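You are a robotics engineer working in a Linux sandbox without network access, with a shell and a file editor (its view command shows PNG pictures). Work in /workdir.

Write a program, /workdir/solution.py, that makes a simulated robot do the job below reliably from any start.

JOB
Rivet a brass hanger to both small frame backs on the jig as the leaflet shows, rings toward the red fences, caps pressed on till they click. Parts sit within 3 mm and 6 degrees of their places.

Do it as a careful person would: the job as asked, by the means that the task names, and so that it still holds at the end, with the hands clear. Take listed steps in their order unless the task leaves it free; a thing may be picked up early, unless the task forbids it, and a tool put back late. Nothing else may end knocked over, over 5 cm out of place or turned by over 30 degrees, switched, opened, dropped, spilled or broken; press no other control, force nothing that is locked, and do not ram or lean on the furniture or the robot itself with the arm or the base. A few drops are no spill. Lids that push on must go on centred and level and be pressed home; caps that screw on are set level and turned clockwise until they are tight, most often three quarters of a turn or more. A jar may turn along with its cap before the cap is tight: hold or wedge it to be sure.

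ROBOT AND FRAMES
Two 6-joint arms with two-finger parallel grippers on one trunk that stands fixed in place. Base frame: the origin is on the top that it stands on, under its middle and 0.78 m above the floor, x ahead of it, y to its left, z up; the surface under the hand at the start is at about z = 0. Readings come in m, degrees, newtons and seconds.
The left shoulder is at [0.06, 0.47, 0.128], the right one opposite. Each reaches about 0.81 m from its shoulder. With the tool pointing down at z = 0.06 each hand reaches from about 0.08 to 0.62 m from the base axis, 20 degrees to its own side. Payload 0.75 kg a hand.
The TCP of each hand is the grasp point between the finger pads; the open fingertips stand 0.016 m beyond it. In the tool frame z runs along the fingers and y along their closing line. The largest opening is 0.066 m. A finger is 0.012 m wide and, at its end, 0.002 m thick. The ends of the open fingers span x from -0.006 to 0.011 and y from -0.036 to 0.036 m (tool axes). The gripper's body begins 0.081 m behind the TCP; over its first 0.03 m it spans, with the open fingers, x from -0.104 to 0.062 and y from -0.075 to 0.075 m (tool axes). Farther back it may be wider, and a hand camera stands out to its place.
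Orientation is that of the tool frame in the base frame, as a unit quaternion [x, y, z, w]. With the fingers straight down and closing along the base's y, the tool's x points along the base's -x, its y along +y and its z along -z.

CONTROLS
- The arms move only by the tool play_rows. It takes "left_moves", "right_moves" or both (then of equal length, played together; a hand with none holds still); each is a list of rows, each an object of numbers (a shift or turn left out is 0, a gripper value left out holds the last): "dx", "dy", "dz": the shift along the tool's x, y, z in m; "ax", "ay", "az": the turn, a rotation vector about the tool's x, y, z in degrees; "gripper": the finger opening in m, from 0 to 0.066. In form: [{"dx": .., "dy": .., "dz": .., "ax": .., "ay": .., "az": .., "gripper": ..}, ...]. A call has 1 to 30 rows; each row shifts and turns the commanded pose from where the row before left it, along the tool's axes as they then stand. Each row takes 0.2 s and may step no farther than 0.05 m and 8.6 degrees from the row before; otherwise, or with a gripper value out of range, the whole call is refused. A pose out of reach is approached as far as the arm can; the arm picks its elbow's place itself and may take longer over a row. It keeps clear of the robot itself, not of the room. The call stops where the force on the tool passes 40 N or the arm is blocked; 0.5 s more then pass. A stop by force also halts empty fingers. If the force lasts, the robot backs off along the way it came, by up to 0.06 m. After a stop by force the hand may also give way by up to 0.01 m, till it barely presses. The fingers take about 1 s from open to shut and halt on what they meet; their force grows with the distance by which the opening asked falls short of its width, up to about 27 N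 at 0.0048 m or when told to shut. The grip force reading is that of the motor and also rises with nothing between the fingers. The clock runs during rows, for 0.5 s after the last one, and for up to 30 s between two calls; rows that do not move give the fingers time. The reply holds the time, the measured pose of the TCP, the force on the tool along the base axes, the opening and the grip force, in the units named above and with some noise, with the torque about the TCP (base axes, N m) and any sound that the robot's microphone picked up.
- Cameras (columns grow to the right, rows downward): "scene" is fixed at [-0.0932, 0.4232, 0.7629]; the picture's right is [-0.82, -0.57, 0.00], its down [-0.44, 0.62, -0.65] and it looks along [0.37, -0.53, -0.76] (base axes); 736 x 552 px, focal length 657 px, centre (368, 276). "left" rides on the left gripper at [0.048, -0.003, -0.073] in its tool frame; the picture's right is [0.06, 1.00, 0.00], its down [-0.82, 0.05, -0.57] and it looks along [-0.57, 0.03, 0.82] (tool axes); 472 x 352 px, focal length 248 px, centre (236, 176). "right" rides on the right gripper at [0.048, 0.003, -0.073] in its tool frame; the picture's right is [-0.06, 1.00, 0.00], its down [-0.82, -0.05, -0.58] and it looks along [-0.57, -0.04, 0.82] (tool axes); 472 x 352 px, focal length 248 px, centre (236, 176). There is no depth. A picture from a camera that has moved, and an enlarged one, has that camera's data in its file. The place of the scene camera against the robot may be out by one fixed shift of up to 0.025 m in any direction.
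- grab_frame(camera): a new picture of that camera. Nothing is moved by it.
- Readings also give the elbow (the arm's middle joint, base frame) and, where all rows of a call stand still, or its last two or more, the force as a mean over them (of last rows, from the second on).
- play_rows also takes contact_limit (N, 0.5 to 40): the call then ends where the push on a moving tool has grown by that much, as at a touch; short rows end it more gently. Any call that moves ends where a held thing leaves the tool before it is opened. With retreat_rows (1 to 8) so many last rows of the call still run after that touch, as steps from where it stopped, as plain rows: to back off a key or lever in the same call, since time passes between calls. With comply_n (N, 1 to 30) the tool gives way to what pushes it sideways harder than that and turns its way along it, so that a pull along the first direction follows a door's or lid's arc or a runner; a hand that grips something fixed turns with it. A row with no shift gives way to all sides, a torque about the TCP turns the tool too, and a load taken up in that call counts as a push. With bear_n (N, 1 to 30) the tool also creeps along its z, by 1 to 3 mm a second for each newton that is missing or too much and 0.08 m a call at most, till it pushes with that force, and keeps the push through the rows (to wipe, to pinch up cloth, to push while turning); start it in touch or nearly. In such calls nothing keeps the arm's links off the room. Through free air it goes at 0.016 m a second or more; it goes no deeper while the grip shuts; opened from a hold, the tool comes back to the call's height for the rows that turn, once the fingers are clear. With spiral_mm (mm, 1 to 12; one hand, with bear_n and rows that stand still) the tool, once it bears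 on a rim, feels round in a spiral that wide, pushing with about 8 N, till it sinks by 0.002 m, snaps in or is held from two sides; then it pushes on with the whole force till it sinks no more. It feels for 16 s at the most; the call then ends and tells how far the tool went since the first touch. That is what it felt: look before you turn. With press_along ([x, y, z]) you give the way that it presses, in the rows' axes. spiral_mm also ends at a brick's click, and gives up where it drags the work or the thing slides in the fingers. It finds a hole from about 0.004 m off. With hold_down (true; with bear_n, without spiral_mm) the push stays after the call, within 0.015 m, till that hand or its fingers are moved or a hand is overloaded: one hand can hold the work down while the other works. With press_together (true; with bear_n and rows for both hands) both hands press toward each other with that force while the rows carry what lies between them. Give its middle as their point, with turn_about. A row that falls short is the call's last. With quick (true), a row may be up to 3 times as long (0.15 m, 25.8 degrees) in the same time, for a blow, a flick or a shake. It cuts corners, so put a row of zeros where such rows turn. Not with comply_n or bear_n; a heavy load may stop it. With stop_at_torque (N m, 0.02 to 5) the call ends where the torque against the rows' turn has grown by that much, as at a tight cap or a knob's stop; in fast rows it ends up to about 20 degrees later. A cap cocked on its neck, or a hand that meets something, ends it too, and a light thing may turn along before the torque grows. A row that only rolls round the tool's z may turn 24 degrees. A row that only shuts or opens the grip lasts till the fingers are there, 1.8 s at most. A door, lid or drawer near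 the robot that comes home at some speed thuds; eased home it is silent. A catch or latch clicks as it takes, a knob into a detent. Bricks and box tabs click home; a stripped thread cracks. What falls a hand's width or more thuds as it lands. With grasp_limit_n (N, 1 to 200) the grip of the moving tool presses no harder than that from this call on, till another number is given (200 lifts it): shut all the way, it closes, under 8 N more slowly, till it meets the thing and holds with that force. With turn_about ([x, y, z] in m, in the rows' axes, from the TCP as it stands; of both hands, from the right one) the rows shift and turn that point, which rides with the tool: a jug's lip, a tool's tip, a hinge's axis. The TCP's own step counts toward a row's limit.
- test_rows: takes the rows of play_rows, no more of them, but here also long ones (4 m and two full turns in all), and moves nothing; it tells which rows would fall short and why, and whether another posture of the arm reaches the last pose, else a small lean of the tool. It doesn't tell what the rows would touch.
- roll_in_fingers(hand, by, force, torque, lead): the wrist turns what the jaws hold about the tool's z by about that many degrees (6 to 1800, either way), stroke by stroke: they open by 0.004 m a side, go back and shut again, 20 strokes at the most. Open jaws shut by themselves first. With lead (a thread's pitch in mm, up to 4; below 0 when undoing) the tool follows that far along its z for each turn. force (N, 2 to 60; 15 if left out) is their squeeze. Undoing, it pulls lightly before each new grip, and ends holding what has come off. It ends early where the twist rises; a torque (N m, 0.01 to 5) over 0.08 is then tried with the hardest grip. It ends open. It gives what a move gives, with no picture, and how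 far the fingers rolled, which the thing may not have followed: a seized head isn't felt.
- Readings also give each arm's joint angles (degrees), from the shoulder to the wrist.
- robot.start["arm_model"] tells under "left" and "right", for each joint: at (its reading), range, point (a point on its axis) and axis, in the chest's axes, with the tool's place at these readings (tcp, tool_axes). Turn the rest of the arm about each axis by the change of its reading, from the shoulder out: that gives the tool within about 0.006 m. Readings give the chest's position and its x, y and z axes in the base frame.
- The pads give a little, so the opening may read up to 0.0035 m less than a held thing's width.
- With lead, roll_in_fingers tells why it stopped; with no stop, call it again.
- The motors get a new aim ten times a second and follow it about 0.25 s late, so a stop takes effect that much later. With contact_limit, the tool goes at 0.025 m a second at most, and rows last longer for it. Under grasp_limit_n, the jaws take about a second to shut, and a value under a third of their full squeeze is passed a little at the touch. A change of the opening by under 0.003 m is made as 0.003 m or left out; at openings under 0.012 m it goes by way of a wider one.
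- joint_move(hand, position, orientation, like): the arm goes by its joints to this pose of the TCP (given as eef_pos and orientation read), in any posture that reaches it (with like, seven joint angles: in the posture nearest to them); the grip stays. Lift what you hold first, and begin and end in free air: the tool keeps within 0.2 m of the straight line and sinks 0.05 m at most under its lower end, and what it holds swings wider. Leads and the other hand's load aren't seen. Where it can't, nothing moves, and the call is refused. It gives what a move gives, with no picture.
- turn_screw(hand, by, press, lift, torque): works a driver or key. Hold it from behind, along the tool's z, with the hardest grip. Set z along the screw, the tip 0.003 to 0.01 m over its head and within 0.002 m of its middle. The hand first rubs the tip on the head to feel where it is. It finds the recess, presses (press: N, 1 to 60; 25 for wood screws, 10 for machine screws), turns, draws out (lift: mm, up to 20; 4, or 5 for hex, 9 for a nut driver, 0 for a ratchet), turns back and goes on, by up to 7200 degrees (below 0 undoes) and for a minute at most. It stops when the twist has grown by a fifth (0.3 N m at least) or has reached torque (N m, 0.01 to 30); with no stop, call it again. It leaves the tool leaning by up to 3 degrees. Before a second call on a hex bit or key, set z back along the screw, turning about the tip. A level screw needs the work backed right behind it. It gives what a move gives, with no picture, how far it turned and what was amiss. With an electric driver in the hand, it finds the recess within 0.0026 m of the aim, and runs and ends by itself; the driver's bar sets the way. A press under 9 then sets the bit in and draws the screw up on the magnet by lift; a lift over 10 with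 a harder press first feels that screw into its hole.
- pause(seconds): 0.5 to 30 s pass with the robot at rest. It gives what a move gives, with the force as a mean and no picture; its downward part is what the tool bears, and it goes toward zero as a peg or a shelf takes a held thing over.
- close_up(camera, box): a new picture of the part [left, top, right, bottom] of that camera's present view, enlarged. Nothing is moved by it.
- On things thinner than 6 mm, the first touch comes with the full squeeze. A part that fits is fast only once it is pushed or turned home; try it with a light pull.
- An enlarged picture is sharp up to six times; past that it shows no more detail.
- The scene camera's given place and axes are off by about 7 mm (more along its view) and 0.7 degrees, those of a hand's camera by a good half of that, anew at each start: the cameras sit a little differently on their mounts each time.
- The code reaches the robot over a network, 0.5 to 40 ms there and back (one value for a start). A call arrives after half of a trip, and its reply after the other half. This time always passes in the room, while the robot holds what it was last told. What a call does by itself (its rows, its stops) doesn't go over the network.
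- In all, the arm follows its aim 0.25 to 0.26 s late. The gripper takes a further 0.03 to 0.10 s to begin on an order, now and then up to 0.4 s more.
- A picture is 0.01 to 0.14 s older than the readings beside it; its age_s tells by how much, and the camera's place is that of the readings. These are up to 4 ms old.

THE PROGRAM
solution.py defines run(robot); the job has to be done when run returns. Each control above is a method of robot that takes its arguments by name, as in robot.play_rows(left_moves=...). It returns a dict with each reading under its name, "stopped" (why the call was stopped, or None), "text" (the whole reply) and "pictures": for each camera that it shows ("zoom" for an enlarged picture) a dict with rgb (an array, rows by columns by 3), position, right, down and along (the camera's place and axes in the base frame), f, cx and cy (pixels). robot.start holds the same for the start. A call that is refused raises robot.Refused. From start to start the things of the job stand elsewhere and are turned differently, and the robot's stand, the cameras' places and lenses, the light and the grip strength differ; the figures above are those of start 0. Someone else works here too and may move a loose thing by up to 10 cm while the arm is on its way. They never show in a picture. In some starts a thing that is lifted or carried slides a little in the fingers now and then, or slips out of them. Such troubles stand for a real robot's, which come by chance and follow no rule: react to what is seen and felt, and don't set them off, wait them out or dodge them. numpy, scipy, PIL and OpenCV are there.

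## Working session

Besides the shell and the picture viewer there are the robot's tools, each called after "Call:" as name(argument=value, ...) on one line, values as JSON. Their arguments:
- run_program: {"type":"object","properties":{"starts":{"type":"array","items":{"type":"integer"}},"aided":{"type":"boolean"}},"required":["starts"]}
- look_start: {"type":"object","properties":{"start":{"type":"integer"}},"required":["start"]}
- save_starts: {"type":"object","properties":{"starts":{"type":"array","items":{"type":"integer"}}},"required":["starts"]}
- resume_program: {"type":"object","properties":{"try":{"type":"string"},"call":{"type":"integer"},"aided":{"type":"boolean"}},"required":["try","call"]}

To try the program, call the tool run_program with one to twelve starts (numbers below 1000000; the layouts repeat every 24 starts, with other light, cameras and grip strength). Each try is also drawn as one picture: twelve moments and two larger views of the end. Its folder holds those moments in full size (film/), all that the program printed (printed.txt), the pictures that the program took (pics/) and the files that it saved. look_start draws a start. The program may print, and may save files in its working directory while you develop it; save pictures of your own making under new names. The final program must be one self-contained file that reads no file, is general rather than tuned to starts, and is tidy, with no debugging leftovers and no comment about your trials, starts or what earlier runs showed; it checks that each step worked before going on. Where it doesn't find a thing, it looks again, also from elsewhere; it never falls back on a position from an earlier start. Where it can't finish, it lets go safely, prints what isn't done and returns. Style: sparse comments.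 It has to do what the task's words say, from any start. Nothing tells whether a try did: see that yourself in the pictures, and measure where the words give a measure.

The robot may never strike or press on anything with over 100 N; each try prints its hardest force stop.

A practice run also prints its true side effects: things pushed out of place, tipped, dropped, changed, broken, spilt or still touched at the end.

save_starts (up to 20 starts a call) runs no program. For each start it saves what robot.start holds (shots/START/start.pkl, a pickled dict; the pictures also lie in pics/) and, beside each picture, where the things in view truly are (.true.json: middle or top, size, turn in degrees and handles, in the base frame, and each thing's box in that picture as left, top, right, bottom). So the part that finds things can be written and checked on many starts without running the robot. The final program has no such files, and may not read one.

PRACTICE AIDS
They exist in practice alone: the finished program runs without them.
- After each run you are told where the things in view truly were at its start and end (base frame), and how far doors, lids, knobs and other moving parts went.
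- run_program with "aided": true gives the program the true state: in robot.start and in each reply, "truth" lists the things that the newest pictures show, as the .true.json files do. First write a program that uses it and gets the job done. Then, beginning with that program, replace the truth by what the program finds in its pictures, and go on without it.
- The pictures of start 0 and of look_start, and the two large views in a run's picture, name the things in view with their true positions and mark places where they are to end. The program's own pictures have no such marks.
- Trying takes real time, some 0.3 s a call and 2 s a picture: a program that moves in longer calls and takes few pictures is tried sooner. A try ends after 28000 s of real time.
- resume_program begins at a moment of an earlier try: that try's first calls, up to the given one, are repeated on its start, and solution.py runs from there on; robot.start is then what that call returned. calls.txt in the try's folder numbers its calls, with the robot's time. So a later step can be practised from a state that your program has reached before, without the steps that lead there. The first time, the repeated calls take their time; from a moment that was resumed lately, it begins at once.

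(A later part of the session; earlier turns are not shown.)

Call:
run_program(starts=[44,27,25,35,39,36,28,43,24,41,29,31], aided=true)

```text
start 44: the program ran to its end; ended at 1070 s after 584 calls; force stops 0; side effects: none; picture: runs/025_start44/film.png
truly, at the start (base frame, m): press rivet middle [0.159, 0.236, 0.019], turned 38.0 degrees; small frame back middle [0.285, 0.145, 0.05], turned -90.0 degrees; brass hanger middle [0.284, 0.242, 0.027], turned -90.0 degrees; press rivet middle [0.319, -0.417, 0.007], turned 61.0 degrees; small frame back middle [0.285, -0.265, 0.05], turned 90.0 degrees; brass hanger middle [0.283, -0.362, 0.027], turned -90.0 degrees; rivet cap middle [0.356, 0.308, 0.0], turned 1.0 degrees; rivet cap middle [0.413, -0.042, 0.017], turned 34.0 degrees; riveting jig middle [0.285, -0.06, 0.035], turned -90.0 degrees; riveting board middle [0.285, -0.06, 0.024], turned -90.0 degrees; rubber stamp middle [0.21, 0.34, 0.039], turned -75.0 degrees; mortar crumb middle [0.437, 0.209, -0.004], turned -90.0 degrees; tile shard middle [0.391, 0.403, -0.004], turned -90.0 degrees; mortar lump middle [0.445, 0.409, -0.002], turned -90.0 degrees; riveting leaflet middle [0.54, -0.16, 0.133], turned -90.0 degrees; tile shard middle [0.512, 0.117, -0.004], turned -90.0 degrees
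truly, at the end (base frame, m): small frame back middle [0.284, 0.004, 0.05], turned -89.0 degrees; brass hanger middle [0.341, 0.003, 0.054], turned -92.0 degrees; small frame back middle [0.285, -0.123, 0.05], turned -90.0 degrees; brass hanger middle [0.342, -0.123, 0.054], turned -89.0 degrees; rivet cap middle [0.324, 0.004, 0.058], turned 75.0 degrees; rivet cap middle [0.325, -0.123, 0.058], turned -88.0 degrees; rubber stamp middle [0.21, 0.34, 0.039], turned -75.0 degrees; ink pad middle [0.24, 0.49, 0.008], turned -90.0 degrees; tile shard middle [0.391, 0.403, -0.004], turned -90.0 degrees; mortar lump middle [0.397, 0.474, 0.004], turned -90.0 degrees; split rivet middle [0.418, -0.485, 0.012], turned -136.0 degrees; split rivet middle [0.422, -0.497, 0.014], turned 159.0 degrees; split rivet middle [0.416, -0.497, 0.012], turned 140.0 degrees; split rivet middle [0.414, -0.516, 0.014], turned -159.0 degrees; split rivet middle [0.425, -0.514, 0.012], turned 130.0 degrees; mortar lump middle [0.445, 0.409, -0.002], turned -90.0 degrees
truly, parts that move: picture hanger ring turns from 0 (shut) to 100 (open) degrees: 26.2 at the start, 26.2 to 26.2 on the way, 26.2 at the end
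the cap is out of reach

start 27: the program ran to its end; ended at 1032 s after 551 calls; force stops 0; side effects: none; picture: runs/025_start27/film.png
truly, at the start (base frame, m): press rivet middle [0.176, 0.218, 0.019], turned 78.0 degrees; small frame back middle [0.285, 0.145, 0.05], turned -90.0 degrees; brass hanger middle [0.284, 0.242, 0.027], turned -90.0 degrees; press rivet middle [0.208, -0.418, 0.007], turned -84.0 degrees; small frame back middle [0.285, -0.265, 0.05], turned 90.0 degrees; brass hanger middle [0.284, -0.362, 0.027], turned -90.0 degrees; rivet cap middle [0.454, 0.124, 0.0], turned 76.0 degrees; rivet cap middle [0.403, -0.273, 0.017], turned 106.0 degrees; riveting jig middle [0.285, -0.06, 0.035], turned -90.0 degrees; riveting board middle [0.285, -0.06, 0.024], turned -90.0 degrees; riveting leaflet middle [0.54, -0.16, 0.133], turned -90.0 degrees; rubber stamp middle [0.21, 0.34, 0.039], turned -75.0 degrees; mortar crumb middle [0.437, 0.209, -0.004], turned -90.0 degrees; tile shard middle [0.391, 0.403, -0.004], turned -90.0 degrees; tile shard middle [0.512, 0.118, -0.004], turned -90.0 degrees; ink pad middle [0.24, 0.49, 0.008], turned -90.0 degrees
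truly, at the end (base frame, m): small frame back middle [0.284, 0.003, 0.05], turned -90.0 degrees; brass hanger middle [0.341, 0.004, 0.054], turned -90.0 degrees; small frame back middle [0.283, -0.124, 0.05], turned -90.0 degrees; brass hanger middle [0.341, -0.124, 0.054], turned -90.0 degrees; rivet cap middle [0.325, 0.003, 0.058], turned -65.0 degrees; rivet cap middle [0.324, -0.124, 0.058], turned 124.0 degrees; wooden caddy middle [0.48, -0.523, 0.033], turned -65.0 degrees; picture hanger middle [0.519, -0.459, 0.017], turned -90.0 degrees; picture hanger middle [0.525, -0.48, 0.01], turned -138.0 degrees; wood offcut middle [0.501, -0.564, 0.014], turned -78.0 degrees; pencil stub middle [0.538, -0.582, 0.01], turned 119.0 degrees; riveting leaflet middle [0.54, -0.16, 0.133], turned -90.0 degrees; riveting jig middle [0.285, -0.06, 0.035], turned -90.0 degrees; riveting board middle [0.285, -0.06, 0.024], turned -90.0 degrees; picture hanger middle [0.614, -0.409, 0.002], turned -152.0 degrees
the hanger cannot be brought to its place in this grip

start 25: the program ran to its end; ended at 880 s after 487 calls; force stops 0; side effects: none; picture: runs/025_start25/film.png
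truly, at the start (base frame, m): press rivet middle [0.339, 0.313, 0.007], turned -129.0 degrees; small frame back middle [0.285, 0.145, 0.05], turned -90.0 degrees; brass hanger middle [0.284, 0.242, 0.027], turned -90.0 degrees; press rivet middle [0.162, -0.315, 0.019], turned 125.0 degrees; small frame back middle [0.285, -0.265, 0.05], turned 90.0 degrees; brass hanger middle [0.284, -0.362, 0.027], turned -90.0 degrees; rivet cap middle [0.442, 0.225, -0.002], turned 89.0 degrees; riveting jig middle [0.285, -0.06, 0.035], turned -90.0 degrees; riveting board middle [0.285, -0.06, 0.024], turned -90.0 degrees; rubber stamp middle [0.21, 0.34, 0.039], turned -75.0 degrees; tile shard middle [0.391, 0.403, -0.004], turned -90.0 degrees; mortar lump middle [0.445, 0.409, -0.002], turned -90.0 degrees; mortar crumb middle [0.437, 0.203, -0.004], turned -101.0 degrees; mortar lump middle [0.397, 0.474, 0.004], turned -90.0 degrees; riveting leaflet middle [0.54, -0.16, 0.133], turned -90.0 degrees; ink pad middle [0.24, 0.49, 0.008], turned -90.0 degrees
truly, at the end (base frame, m): small frame back middle [0.284, 0.003, 0.05], turned -89.0 degrees; brass hanger middle [0.341, 0.004, 0.054], turned -92.0 degrees; small frame back middle [0.285, -0.123, 0.05], turned -90.0 degrees; brass hanger middle [0.342, -0.124, 0.054], turned -91.0 degrees; rivet cap middle [0.324, 0.004, 0.058], turned 80.0 degrees; rivet cap middle [0.325, -0.124, 0.058], turned -91.0 degrees; rubber stamp middle [0.21, 0.34, 0.039], turned -75.0 degrees; ink pad middle [0.24, 0.49, 0.008], turned -90.0 degrees; tile shard middle [0.391, 0.403, -0.004], turned -90.0 degrees; mortar lump middle [0.397, 0.474, 0.004], turned -90.0 degrees; mortar lump middle [0.445, 0.409, -0.002], turned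 -90.0 degrees; wooden caddy middle [0.48, -0.523, 0.033], turned -65.0 degrees; picture hanger ring middle [0.506, -0.457, 0.02], turned to 26.2 degrees (shut 0.0, open 100.0); picture hanger middle [0.519, -0.459, 0.017], turned -90.0 degrees; wire spool middle [0.459, -0.591, 0.015], turned -70.0 degrees; mortar lump middle [0.538, 0.439, 0.011], turned -90.0 degrees
truly, parts that move: picture hanger ring turns from 0 (shut) to 100 (open) degrees: 26.2 at the start, 26.2 to 26.2 on the way, 26.2 at the end

start 35: the program ran to its end; ended at 1087 s after 572 calls; force stops 0; side effects: none; picture: runs/025_start35/film.png
truly, at the start (base frame, m): press rivet middle [0.154, 0.317, 0.005], turned 0.0 degrees; small frame back middle [0.285, 0.145, 0.05], turned -90.0 degrees; brass hanger middle [0.284, 0.242, 0.027], turned -90.0 degrees; press rivet middle [0.186, -0.269, 0.019], turned 96.0 degrees; small frame back middle [0.285, -0.265, 0.05], turned 90.0 degrees; brass hanger middle [0.283, -0.362, 0.027], turned -90.0 degrees; rivet cap middle [0.44, 0.263, -0.002], turned 116.0 degrees; rivet cap middle [0.351, -0.204, 0.017], turned -102.0 degrees; riveting jig middle [0.285, -0.06, 0.035], turned -90.0 degrees; riveting board middle [0.285, -0.06, 0.024], turned -90.0 degrees; riveting leaflet middle [0.54, -0.16, 0.133], turned -90.0 degrees; rubber stamp middle [0.21, 0.34, 0.039], turned -75.0 degrees; mortar crumb middle [0.437, 0.209, -0.004], turned -90.0 degrees; tile shard middle [0.391, 0.403, -0.004], turned -90.0 degrees; tile shard middle [0.512, 0.117, -0.004], turned -90.0 degrees; mortar lump middle [0.445, 0.409, -0.002], turned -90.0 degrees
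truly, at the end (base frame, m): small frame back middle [0.284, 0.003, 0.05], turned -90.0 degrees; brass hanger middle [0.341, 0.004, 0.054], turned -91.0 degrees; small frame back middle [0.284, -0.123, 0.05], turned -90.0 degrees; brass hanger middle [0.342, -0.125, 0.054], turned -92.0 degrees; rivet cap middle [0.325, 0.003, 0.058], turned -3.0 degrees; rivet cap middle [0.325, -0.124, 0.058], turned -70.0 degrees; rubber stamp middle [0.21, 0.34, 0.039], turned -75.0 degrees; ink pad middle [0.24, 0.49, 0.008], turned -90.0 degrees; tile shard middle [0.391, 0.403, -0.004], turned -90.0 degrees; wooden caddy middle [0.48, -0.523, 0.033], turned -66.0 degrees; picture hanger middle [0.519, -0.46, 0.017], turned -90.0 degrees; picture hanger middle [0.525, -0.48, 0.01], turned -138.0 degrees; wood offcut middle [0.501, -0.564, 0.014], turned -78.0 degrees; pencil stub middle [0.537, -0.582, 0.01], turned 119.0 degrees; riveting leaflet middle [0.54, -0.16, 0.133], turned -90.0 degrees; riveting jig middle [0.285, -0.06, 0.035], turned -90.0 degrees

start 39: the program ran to its end; ended at 842 s after 477 calls; force stops 0; side effects: none; picture: runs/025_start39/film.png
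truly, at the start (base frame, m): press rivet middle [0.17, 0.219, 0.019], turned -143.0 degrees; small frame back middle [0.285, 0.145, 0.05], turned -90.0 degrees; brass hanger middle [0.284, 0.242, 0.027], turned -90.0 degrees; press rivet middle [0.256, -0.201, 0.019], turned -166.0 degrees; small frame back middle [0.285, -0.265, 0.05], turned 90.0 degrees; brass hanger middle [0.283, -0.362, 0.027], turned -90.0 degrees; rivet cap middle [0.35, 0.227, 0.017], turned -155.0 degrees; rivet cap middle [0.416, -0.367, 0.017], turned -156.0 degrees; riveting jig middle [0.285, -0.06, 0.035], turned -90.0 degrees; riveting board middle [0.285, -0.06, 0.024], turned -90.0 degrees; riveting leaflet middle [0.54, -0.16, 0.133], turned -90.0 degrees; tile shard middle [0.391, 0.403, -0.004], turned -90.0 degrees; mortar crumb middle [0.437, 0.209, -0.004], turned -90.0 degrees; mortar lump middle [0.445, 0.409, -0.002], turned -90.0 degrees; mortar lump middle [0.397, 0.474, 0.004], turned -90.0 degrees; ink pad middle [0.24, 0.49, 0.008], turned -90.0 degrees
truly, at the end (base frame, m): small frame back middle [0.285, 0.002, 0.05], turned -89.0 degrees; brass hanger middle [0.342, 0.004, 0.054], turned -90.0 degrees; small frame back middle [0.285, -0.124, 0.05], turned -90.0 degrees; brass hanger middle [0.342, -0.124, 0.054], turned -90.0 degrees; rivet cap middle [0.325, 0.003, 0.058], turned 175.0 degrees; rivet cap middle [0.325, -0.125, 0.058], turned -61.0 degrees; rubber stamp middle [0.21, 0.34, 0.039], turned -75.0 degrees; wooden caddy middle [0.48, -0.523, 0.033], turned -66.0 degrees; picture hanger middle [0.519, -0.46, 0.017], turned -90.0 degrees; picture hanger middle [0.525, -0.48, 0.01], turned -138.0 degrees; mortar crumb middle [0.437, 0.209,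 -0.004], turned -90.0 degrees; wood offcut middle [0.501, -0.564, 0.014], turned -78.0 degrees; pencil stub middle [0.537, -0.582, 0.01], turned 119.0 degrees; riveting leaflet middle [0.54, -0.16, 0.133], turned -90.0 degrees; riveting jig middle [0.285, -0.06, 0.035], turned -90.0 degrees; riveting board middle [0.285, -0.06, 0.024], turned -90.0 degrees

start 36: the program ran to its end; ended at 827 s after 462 calls; force stops 0; side effects: none; picture: runs/025_start36/film.png
truly, at the start (base frame, m): small frame back middle [0.335, 0.145, 0.05], turned -90.0 degrees; brass hanger middle [0.334, 0.242, 0.027], turned -90.0 degrees; press rivet middle [0.244, -0.411, 0.007], turned 113.0 degrees; small frame back middle [0.335, -0.265, 0.05], turned 90.0 degrees; brass hanger middle [0.333, -0.362, 0.027], turned -90.0 degrees; rivet cap middle [0.471, 0.098, 0.017], turned -10.0 degrees; rivet cap middle [0.47, -0.124, 0.017], turned -69.0 degrees; riveting jig middle [0.335, -0.06, 0.035], turned -90.0 degrees; riveting board middle [0.335, -0.06, 0.024], turned -90.0 degrees; rubber stamp middle [0.26, 0.34, 0.039], turned -75.0 degrees; riveting leaflet middle [0.59, -0.16, 0.133], turned -90.0 degrees; mortar crumb middle [0.487, 0.209, -0.004], turned -90.0 degrees; tile shard middle [0.562, 0.117, -0.004], turned -90.0 degrees; tile shard middle [0.441, 0.403, -0.004], turned -90.0 degrees; ink pad middle [0.29, 0.49, 0.008], turned -90.0 degrees; mortar lump middle [0.447, 0.474, 0.004], turned -90.0 degrees
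truly, at the end (base frame, m): small frame back middle [0.334, 0.003, 0.05], turned -89.0 degrees; brass hanger middle [0.391, 0.004, 0.054], turned -90.0 degrees; small frame back middle [0.334, -0.124, 0.05], turned -90.0 degrees; brass hanger middle [0.391, -0.124, 0.054], turned -90.0 degrees; rivet cap middle [0.375, 0.004, 0.058], turned -26.0 degrees; rivet cap middle [0.375, -0.125, 0.058], turned 158.0 degrees; rubber stamp middle [0.26, 0.34, 0.039], turned -75.0 degrees; ink pad middle [0.29, 0.49, 0.008], turned -90.0 degrees; tile shard middle [0.441, 0.403, -0.004], turned -90.0 degrees; mortar lump middle [0.447, 0.474, 0.004], turned -90.0 degrees; split rivet middle [0.457, -0.475, 0.012], turned -97.0 degrees; split rivet middle [0.468, -0.485, 0.012], turned -136.0 degrees; split rivet middle [0.466, -0.497, 0.012], turned 140.0 degrees; split rivet middle [0.472, -0.497, 0.014], turned 159.0 degrees; split rivet middle [0.471, -0.511, 0.01], turned 130.0 degrees; split rivet middle [0.475, -0.514, 0.012], turned 130.0 degrees

start 28: the program ran to its end; ended at 765 s after 425 calls; force stops 0; side effects: none; picture: runs/025_start28/film.png
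truly, at the start (base frame, m): press rivet middle [0.149, 0.245, 0.019], turned -111.0 degrees; small frame back middle [0.285, 0.145, 0.05], turned -90.0 degrees; brass hanger middle [0.284, 0.242, 0.027], turned -90.0 degrees; press rivet middle [0.273, -0.461, 0.007], turned -125.0 degrees; small frame back middle [0.285, -0.265, 0.05], turned 90.0 degrees; brass hanger middle [0.283, -0.362, 0.027], turned -90.0 degrees; rivet cap middle [0.416, -0.029, 0.017], turned -6.0 degrees; rivet cap middle [0.412, -0.253, 0.017], turned -10.0 degrees; riveting jig middle [0.285, -0.06, 0.035], turned -90.0 degrees; riveting board middle [0.285, -0.06, 0.024], turned -90.0 degrees; riveting leaflet middle [0.54, -0.16, 0.133], turned -90.0 degrees; mortar crumb middle [0.437, 0.209, -0.004], turned -90.0 degrees; tile shard middle [0.512, 0.117, -0.004], turned -90.0 degrees; rubber stamp middle [0.21, 0.34, 0.039], turned -75.0 degrees; tile shard middle [0.391, 0.403, -0.004], turned -90.0 degrees; mortar lump middle [0.445, 0.409, -0.002], turned -90.0 degrees
truly, at the end (base frame, m): small frame back middle [0.284, 0.002, 0.05], turned -90.0 degrees; brass hanger middle [0.341, 0.003, 0.054], turned -91.0 degrees; small frame back middle [0.284, -0.123, 0.05], turned -90.0 degrees; brass hanger middle [0.342, -0.125, 0.054], turned -92.0 degrees; rivet cap middle [0.325, 0.003, 0.058], turned -126.0 degrees; rivet cap middle [0.325, -0.124, 0.058], turned -100.0 degrees; rubber stamp middle [0.21, 0.34, 0.039], turned -75.0 degrees; ink pad middle [0.24, 0.49, 0.008], turned -90.0 degrees; tile shard middle [0.391, 0.403, -0.004], turned -90.0 degrees; mortar lump middle [0.397, 0.474, 0.004], turned -90.0 degrees; split rivet middle [0.407, -0.475, 0.012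], turned -97.0 degrees; split rivet middle [0.418, -0.485, 0.012], turned -136.0 degrees; split rivet middle [0.422, -0.497, 0.014], turned 159.0 degrees; split rivet middle [0.425, -0.514, 0.012], turned 130.0 degrees; mortar lump middle [0.445, 0.409, -0.002], turned -90.0 degrees; split rivet middle [0.433, -0.515, 0.01], turned 146.0 degrees
truly, parts that move: picture hanger ring turns from 0 (shut) to 100 (open) degrees: 26.2 at the start, 26.2 to 26.2 on the way, 26.2 at the end

start 43: the program ran to its end; ended at 865 s after 460 calls; force stops 0; side effects: none; picture: runs/025_start43/film.png
truly, at the start (base frame, m): press rivet middle [0.217, 0.227, 0.019], turned -108.0 degrees; small frame back middle [0.335, 0.145, 0.05], turned -90.0 degrees; brass hanger middle [0.334, 0.242, 0.027], turned -90.0 degrees; press rivet middle [0.319, -0.437, 0.007], turned 124.0 degrees; small frame back middle [0.335, -0.265, 0.05], turned 90.0 degrees; brass hanger middle [0.333, -0.362, 0.027], turned -90.0 degrees; rivet cap middle [0.466, 0.195, 0.017], turned -119.0 degrees; rivet cap middle [0.464, -0.174, 0.017], turned -138.0 degrees; riveting jig middle [0.335, -0.06, 0.035], turned -90.0 degrees; riveting board middle [0.335, -0.06, 0.024], turned -90.0 degrees; riveting leaflet middle [0.59, -0.16, 0.133], turned -90.0 degrees; rubber stamp middle [0.26, 0.34, 0.039], turned -75.0 degrees; mortar crumb middle [0.487, 0.209, -0.004], turned -90.0 degrees; tile shard middle [0.562, 0.117, -0.004], turned -90.0 degrees; tile shard middle [0.441, 0.403, -0.004], turned -90.0 degrees; ink pad middle [0.29, 0.49, 0.008], turned -90.0 degrees
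truly, at the end (base frame, m): small frame back middle [0.334, 0.004, 0.05], turned -90.0 degrees; brass hanger middle [0.391, 0.005, 0.054], turned -89.0 degrees; small frame back middle [0.334, -0.124, 0.05], turned -90.0 degrees; brass hanger middle [0.391, -0.125, 0.054], turned -92.0 degrees; rivet cap middle [0.375, 0.005, 0.058], turned 76.0 degrees; rivet cap middle [0.374, -0.124, 0.058], turned 81.0 degrees; rubber stamp middle [0.26, 0.34, 0.039], turned -75.0 degrees; ink pad middle [0.29, 0.49, 0.008], turned -90.0 degrees; tile shard middle [0.441, 0.403, -0.004], turned -90.0 degrees; mortar lump middle [0.447, 0.474, 0.004], turned -90.0 degrees; split rivet middle [0.468, -0.485, 0.012], turned -136.0 degrees; split rivet middle [0.472, -0.497, 0.014], turned 159.0 degrees; mortar lump middle [0.495, 0.409, -0.002], turned -90.0 degrees; split rivet middle [0.483, -0.515, 0.01], turned 146.0 degrees; wooden caddy middle [0.53, -0.523, 0.033], turned -66.0 degrees; picture hanger middle [0.55, -0.447, 0.013], turned 147.0 degrees

start 24: the program ran to its end; ended at 941 s after 497 calls; force stops 0; side effects: none; picture: runs/025_start24/film.png
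truly, at the start (base frame, m): press rivet middle [0.117, 0.177, 0.005], turned 89.0 degrees; small frame back middle [0.285, 0.145, 0.05], turned -90.0 degrees; brass hanger middle [0.284, 0.242, 0.027], turned -90.0 degrees; press rivet middle [0.184, -0.428, 0.005], turned 1.0 degrees; small frame back middle [0.285, -0.265, 0.05], turned 90.0 degrees; brass hanger middle [0.283, -0.362, 0.027], turned -90.0 degrees; rivet cap middle [0.355, 0.085, 0.017], turned -70.0 degrees; rivet cap middle [0.384, -0.259, 0.017], turned 86.0 degrees; riveting jig middle [0.285, -0.06, 0.035], turned -90.0 degrees; riveting board middle [0.285, -0.06, 0.024], turned -90.0 degrees; riveting leaflet middle [0.54, -0.16, 0.133], turned -90.0 degrees; mortar crumb middle [0.437, 0.209, -0.004], turned -90.0 degrees; rubber stamp middle [0.21, 0.34, 0.039], turned -75.0 degrees; tile shard middle [0.512, 0.117, -0.004], turned -90.0 degrees; tile shard middle [0.391, 0.403, -0.004], turned -90.0 degrees; mortar lump middle [0.397, 0.474, 0.004], turned -90.0 degrees
truly, at the end (base frame, m): small frame back middle [0.284, 0.003, 0.05], turned -89.0 degrees; brass hanger middle [0.341, 0.004, 0.054], turned -90.0 degrees; small frame back middle [0.284, -0.123, 0.05], turned -90.0 degrees; brass hanger middle [0.341, -0.124, 0.054], turned -90.0 degrees; rivet cap middle [0.324, 0.004, 0.058], turned -39.0 degrees; rivet cap middle [0.324, -0.124, 0.058], turned 116.0 degrees; rubber stamp middle [0.21, 0.34, 0.039], turned -75.0 degrees; ink pad middle [0.24, 0.49, 0.008], turned -90.0 degrees; tile shard middle [0.391, 0.403, -0.004], turned -90.0 degrees; wooden caddy middle [0.48, -0.523, 0.033], turned -66.0 degrees; picture hanger ring middle [0.506, -0.457, 0.02],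 turned to 26.2 degrees (shut 0.0, open 100.0); picture hanger middle [0.519, -0.46, 0.017], turned -90.0 degrees; picture hanger middle [0.525, -0.48, 0.01], turned -138.0 degrees; wood offcut middle [0.501, -0.564, 0.014], turned -78.0 degrees; pencil stub middle [0.537, -0.582, 0.01], turned 119.0 degrees; riveting leaflet middle [0.54, -0.16, 0.133], turned -90.0 degrees
truly, parts that move: picture hanger ring turns from 0 (shut) to 100 (open) degrees: 26.2 at the start, 26.2 to 26.2 on the way, 26.2 at the end

start 41: the program ran to its end; ended at 873 s after 491 calls; force stops 0; side effects: none; picture: runs/025_start41/film.png
truly, at the start (base frame, m): press rivet middle [0.118, 0.06, 0.005], turned 4.0 degrees; small frame back middle [0.285, 0.145, 0.05], turned -90.0 degrees; brass hanger middle [0.284, 0.242, 0.027], turned -90.0 degrees; press rivet middle [0.173, -0.331, 0.019], turned -54.0 degrees; small frame back middle [0.285, -0.265, 0.05], turned 90.0 degrees; brass hanger middle [0.283, -0.362, 0.027], turned -90.0 degrees; rivet cap middle [0.357, 0.083, 0.017], turned 58.0 degrees; riveting jig middle [0.285, -0.06, 0.035], turned -90.0 degrees; riveting board middle [0.285, -0.06, 0.024], turned -90.0 degrees; riveting leaflet middle [0.54, -0.16, 0.133], turned -90.0 degrees; mortar crumb middle [0.437, 0.209, -0.004], turned -90.0 degrees; tile shard middle [0.512, 0.117, -0.004], turned -90.0 degrees; rubber stamp middle [0.21, 0.34, 0.039], turned -75.0 degrees; tile shard middle [0.391, 0.403, -0.004], turned -90.0 degrees; picture hanger middle [0.5, -0.447, 0.013], turned 147.0 degrees; picture hanger ring middle [0.506, -0.457, 0.02], turned to 26.2 degrees (shut 0.0, open 100.0)
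truly, at the end (base frame, m): small frame back middle [0.284, 0.003, 0.05], turned -89.0 degrees; brass hanger middle [0.341, 0.004, 0.054], turned -91.0 degrees; small frame back middle [0.284, -0.123, 0.05], turned -91.0 degrees; brass hanger middle [0.341, -0.125, 0.054], turned -91.0 degrees; rivet cap middle [0.324, 0.004, 0.058], turned 94.0 degrees; rivet cap middle [0.324, -0.125, 0.058], turned 49.0 degrees; rubber stamp middle [0.21, 0.34, 0.039], turned -75.0 degrees; ink pad middle [0.24, 0.49, 0.008], turned -90.0 degrees; tile shard middle [0.391, 0.403, -0.004], turned -90.0 degrees; mortar lump middle [0.397, 0.474, 0.004], turned -90.0 degrees; mortar lump middle [0.445, 0.409, -0.002], turned -90.0 degrees; wooden caddy middle [0.48, -0.523, 0.033], turned -66.0 degrees; picture hanger middle [0.485, -0.472, 0.012], turned -125.0 degrees; mortar crumb middle [0.476, 0.502, -0.005], turned -90.0 degrees; picture hanger middle [0.5, -0.447, 0.013], turned 147.0 degrees; picture hanger ring middle [0.506, -0.457, 0.02], turned to 26.2 degrees (shut 0.0, open 100.0)
truly, parts that move: picture hanger ring turns from 0 (shut) to 100 (open) degrees: 26.2 at the start, 26.2 to 26.2 on the way, 26.2 at the end

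start 29: the program ran to its end; ended at 777 s after 438 calls; force stops 0; side effects: none; picture: runs/025_start29/film.png
truly, at the start (base frame, m): press rivet middle [0.2, 0.205, 0.019], turned -170.0 degrees; small frame back middle [0.285, 0.145, 0.05], turned -90.0 degrees; brass hanger middle [0.284, 0.242, 0.027], turned -90.0 degrees; press rivet middle [0.135, -0.163, 0.007], turned 107.0 degrees; small frame back middle [0.285, -0.265, 0.05], turned 90.0 degrees; brass hanger middle [0.284, -0.362, 0.027], turned -90.0 degrees; rivet cap middle [0.395, 0.147, 0.017], turned 37.0 degrees; rivet cap middle [0.395, -0.305, 0.017], turned -115.0 degrees; riveting jig middle [0.285, -0.06, 0.035], turned -90.0 degrees; riveting board middle [0.285, -0.06, 0.024], turned -90.0 degrees; rubber stamp middle [0.21, 0.34, 0.039], turned -75.0 degrees; riveting leaflet middle [0.54, -0.16, 0.133], turned -90.0 degrees; mortar crumb middle [0.437, 0.209, -0.004], turned -90.0 degrees; tile shard middle [0.391, 0.403, -0.004], turned -90.0 degrees; tile shard middle [0.512, 0.118, -0.004], turned -90.0 degrees; ink pad middle [0.24, 0.49, 0.008], turned -90.0 degrees
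truly, at the end (base frame, m): small frame back middle [0.285, 0.002, 0.05], turned -89.0 degrees; brass hanger middle [0.342, 0.004, 0.054], turned -89.0 degrees; small frame back middle [0.284, -0.123, 0.05], turned -90.0 degrees; brass hanger middle [0.342, -0.124, 0.054], turned -90.0 degrees; rivet cap middle [0.325, 0.003, 0.058], turned 21.0 degrees; rivet cap middle [0.325, -0.123, 0.058], turned -100.0 degrees; rubber stamp middle [0.21, 0.34, 0.039], turned -75.0 degrees; ink pad middle [0.24, 0.49, 0.008], turned -90.0 degrees; tile shard middle [0.391, 0.403, -0.004], turned -90.0 degrees; wooden caddy middle [0.48, -0.523, 0.033], turned -65.0 degrees; picture hanger middle [0.519, -0.459, 0.017], turned -90.0 degrees; picture hanger middle [0.525, -0.48, 0.01], turned -138.0 degrees; wood offcut middle [0.501, -0.564, 0.014], turned -78.0 degrees; pencil stub middle [0.538, -0.582, 0.01], turned 119.0 degrees; riveting leaflet middle [0.54, -0.16, 0.133], turned -90.0 degrees; riveting jig middle [0.285, -0.06, 0.035], turned -90.0 degrees

start 31: the program ran to its end; ended at 906 s after 494 calls; force stops 0; side effects: none; picture: runs/025_start31/film.png
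truly, at the start (base frame, m): press rivet middle [0.197, 0.021, 0.019], turned 74.0 degrees; small frame back middle [0.335, 0.145, 0.05], turned -90.0 degrees; brass hanger middle [0.334, 0.242, 0.027], turned -90.0 degrees; press rivet middle [0.201, -0.099, 0.019], turned -51.0 degrees; small frame back middle [0.335, -0.265, 0.05], turned 90.0 degrees; brass hanger middle [0.333, -0.362, 0.027], turned -90.0 degrees; rivet cap middle [0.484, 0.087, 0.005], turned -95.0 degrees; rivet cap middle [0.405, -0.208, 0.017], turned 82.0 degrees; riveting jig middle [0.335, -0.06, 0.035], turned -90.0 degrees; riveting board middle [0.335, -0.06, 0.024], turned -90.0 degrees; riveting leaflet middle [0.59, -0.16, 0.133], turned -90.0 degrees; rubber stamp middle [0.26, 0.34, 0.039], turned -75.0 degrees; mortar crumb middle [0.487, 0.209, -0.004], turned -90.0 degrees; tile shard middle [0.562, 0.117, -0.004], turned -90.0 degrees; tile shard middle [0.441, 0.403, -0.004], turned -90.0 degrees; ink pad middle [0.29, 0.49, 0.008], turned -90.0 degrees
truly, at the end (base frame, m): small frame back middle [0.334, 0.005, 0.05], turned -90.0 degrees; brass hanger middle [0.391, 0.005, 0.054], turned -89.0 degrees; small frame back middle [0.334, -0.122, 0.05], turned -91.0 degrees; brass hanger middle [0.391, -0.123, 0.054], turned -91.0 degrees; rivet cap middle [0.375, 0.005, 0.058], turned -177.0 degrees; rivet cap middle [0.374, -0.123, 0.058], turned 51.0 degrees; rubber stamp middle [0.26, 0.34, 0.039], turned -75.0 degrees; ink pad middle [0.29, 0.49, 0.008], turned -90.0 degrees; tile shard middle [0.441, 0.403, -0.004], turned -90.0 degrees; mortar lump middle [0.447, 0.474, 0.004], turned -90.0 degrees; mortar lump middle [0.495, 0.409, -0.002], turned -90.0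 degrees; wooden caddy middle [0.53, -0.523, 0.033], turned -66.0 degrees; picture hanger middle [0.535, -0.472, 0.012], turned -125.0 degrees; picture hanger middle [0.554, -0.472, 0.016], turned 166.0 degrees; picture hanger middle [0.55, -0.486, 0.014], turned 161.0 degrees; picture hanger middle [0.554, -0.48, 0.016], turned -106.0 degrees
```

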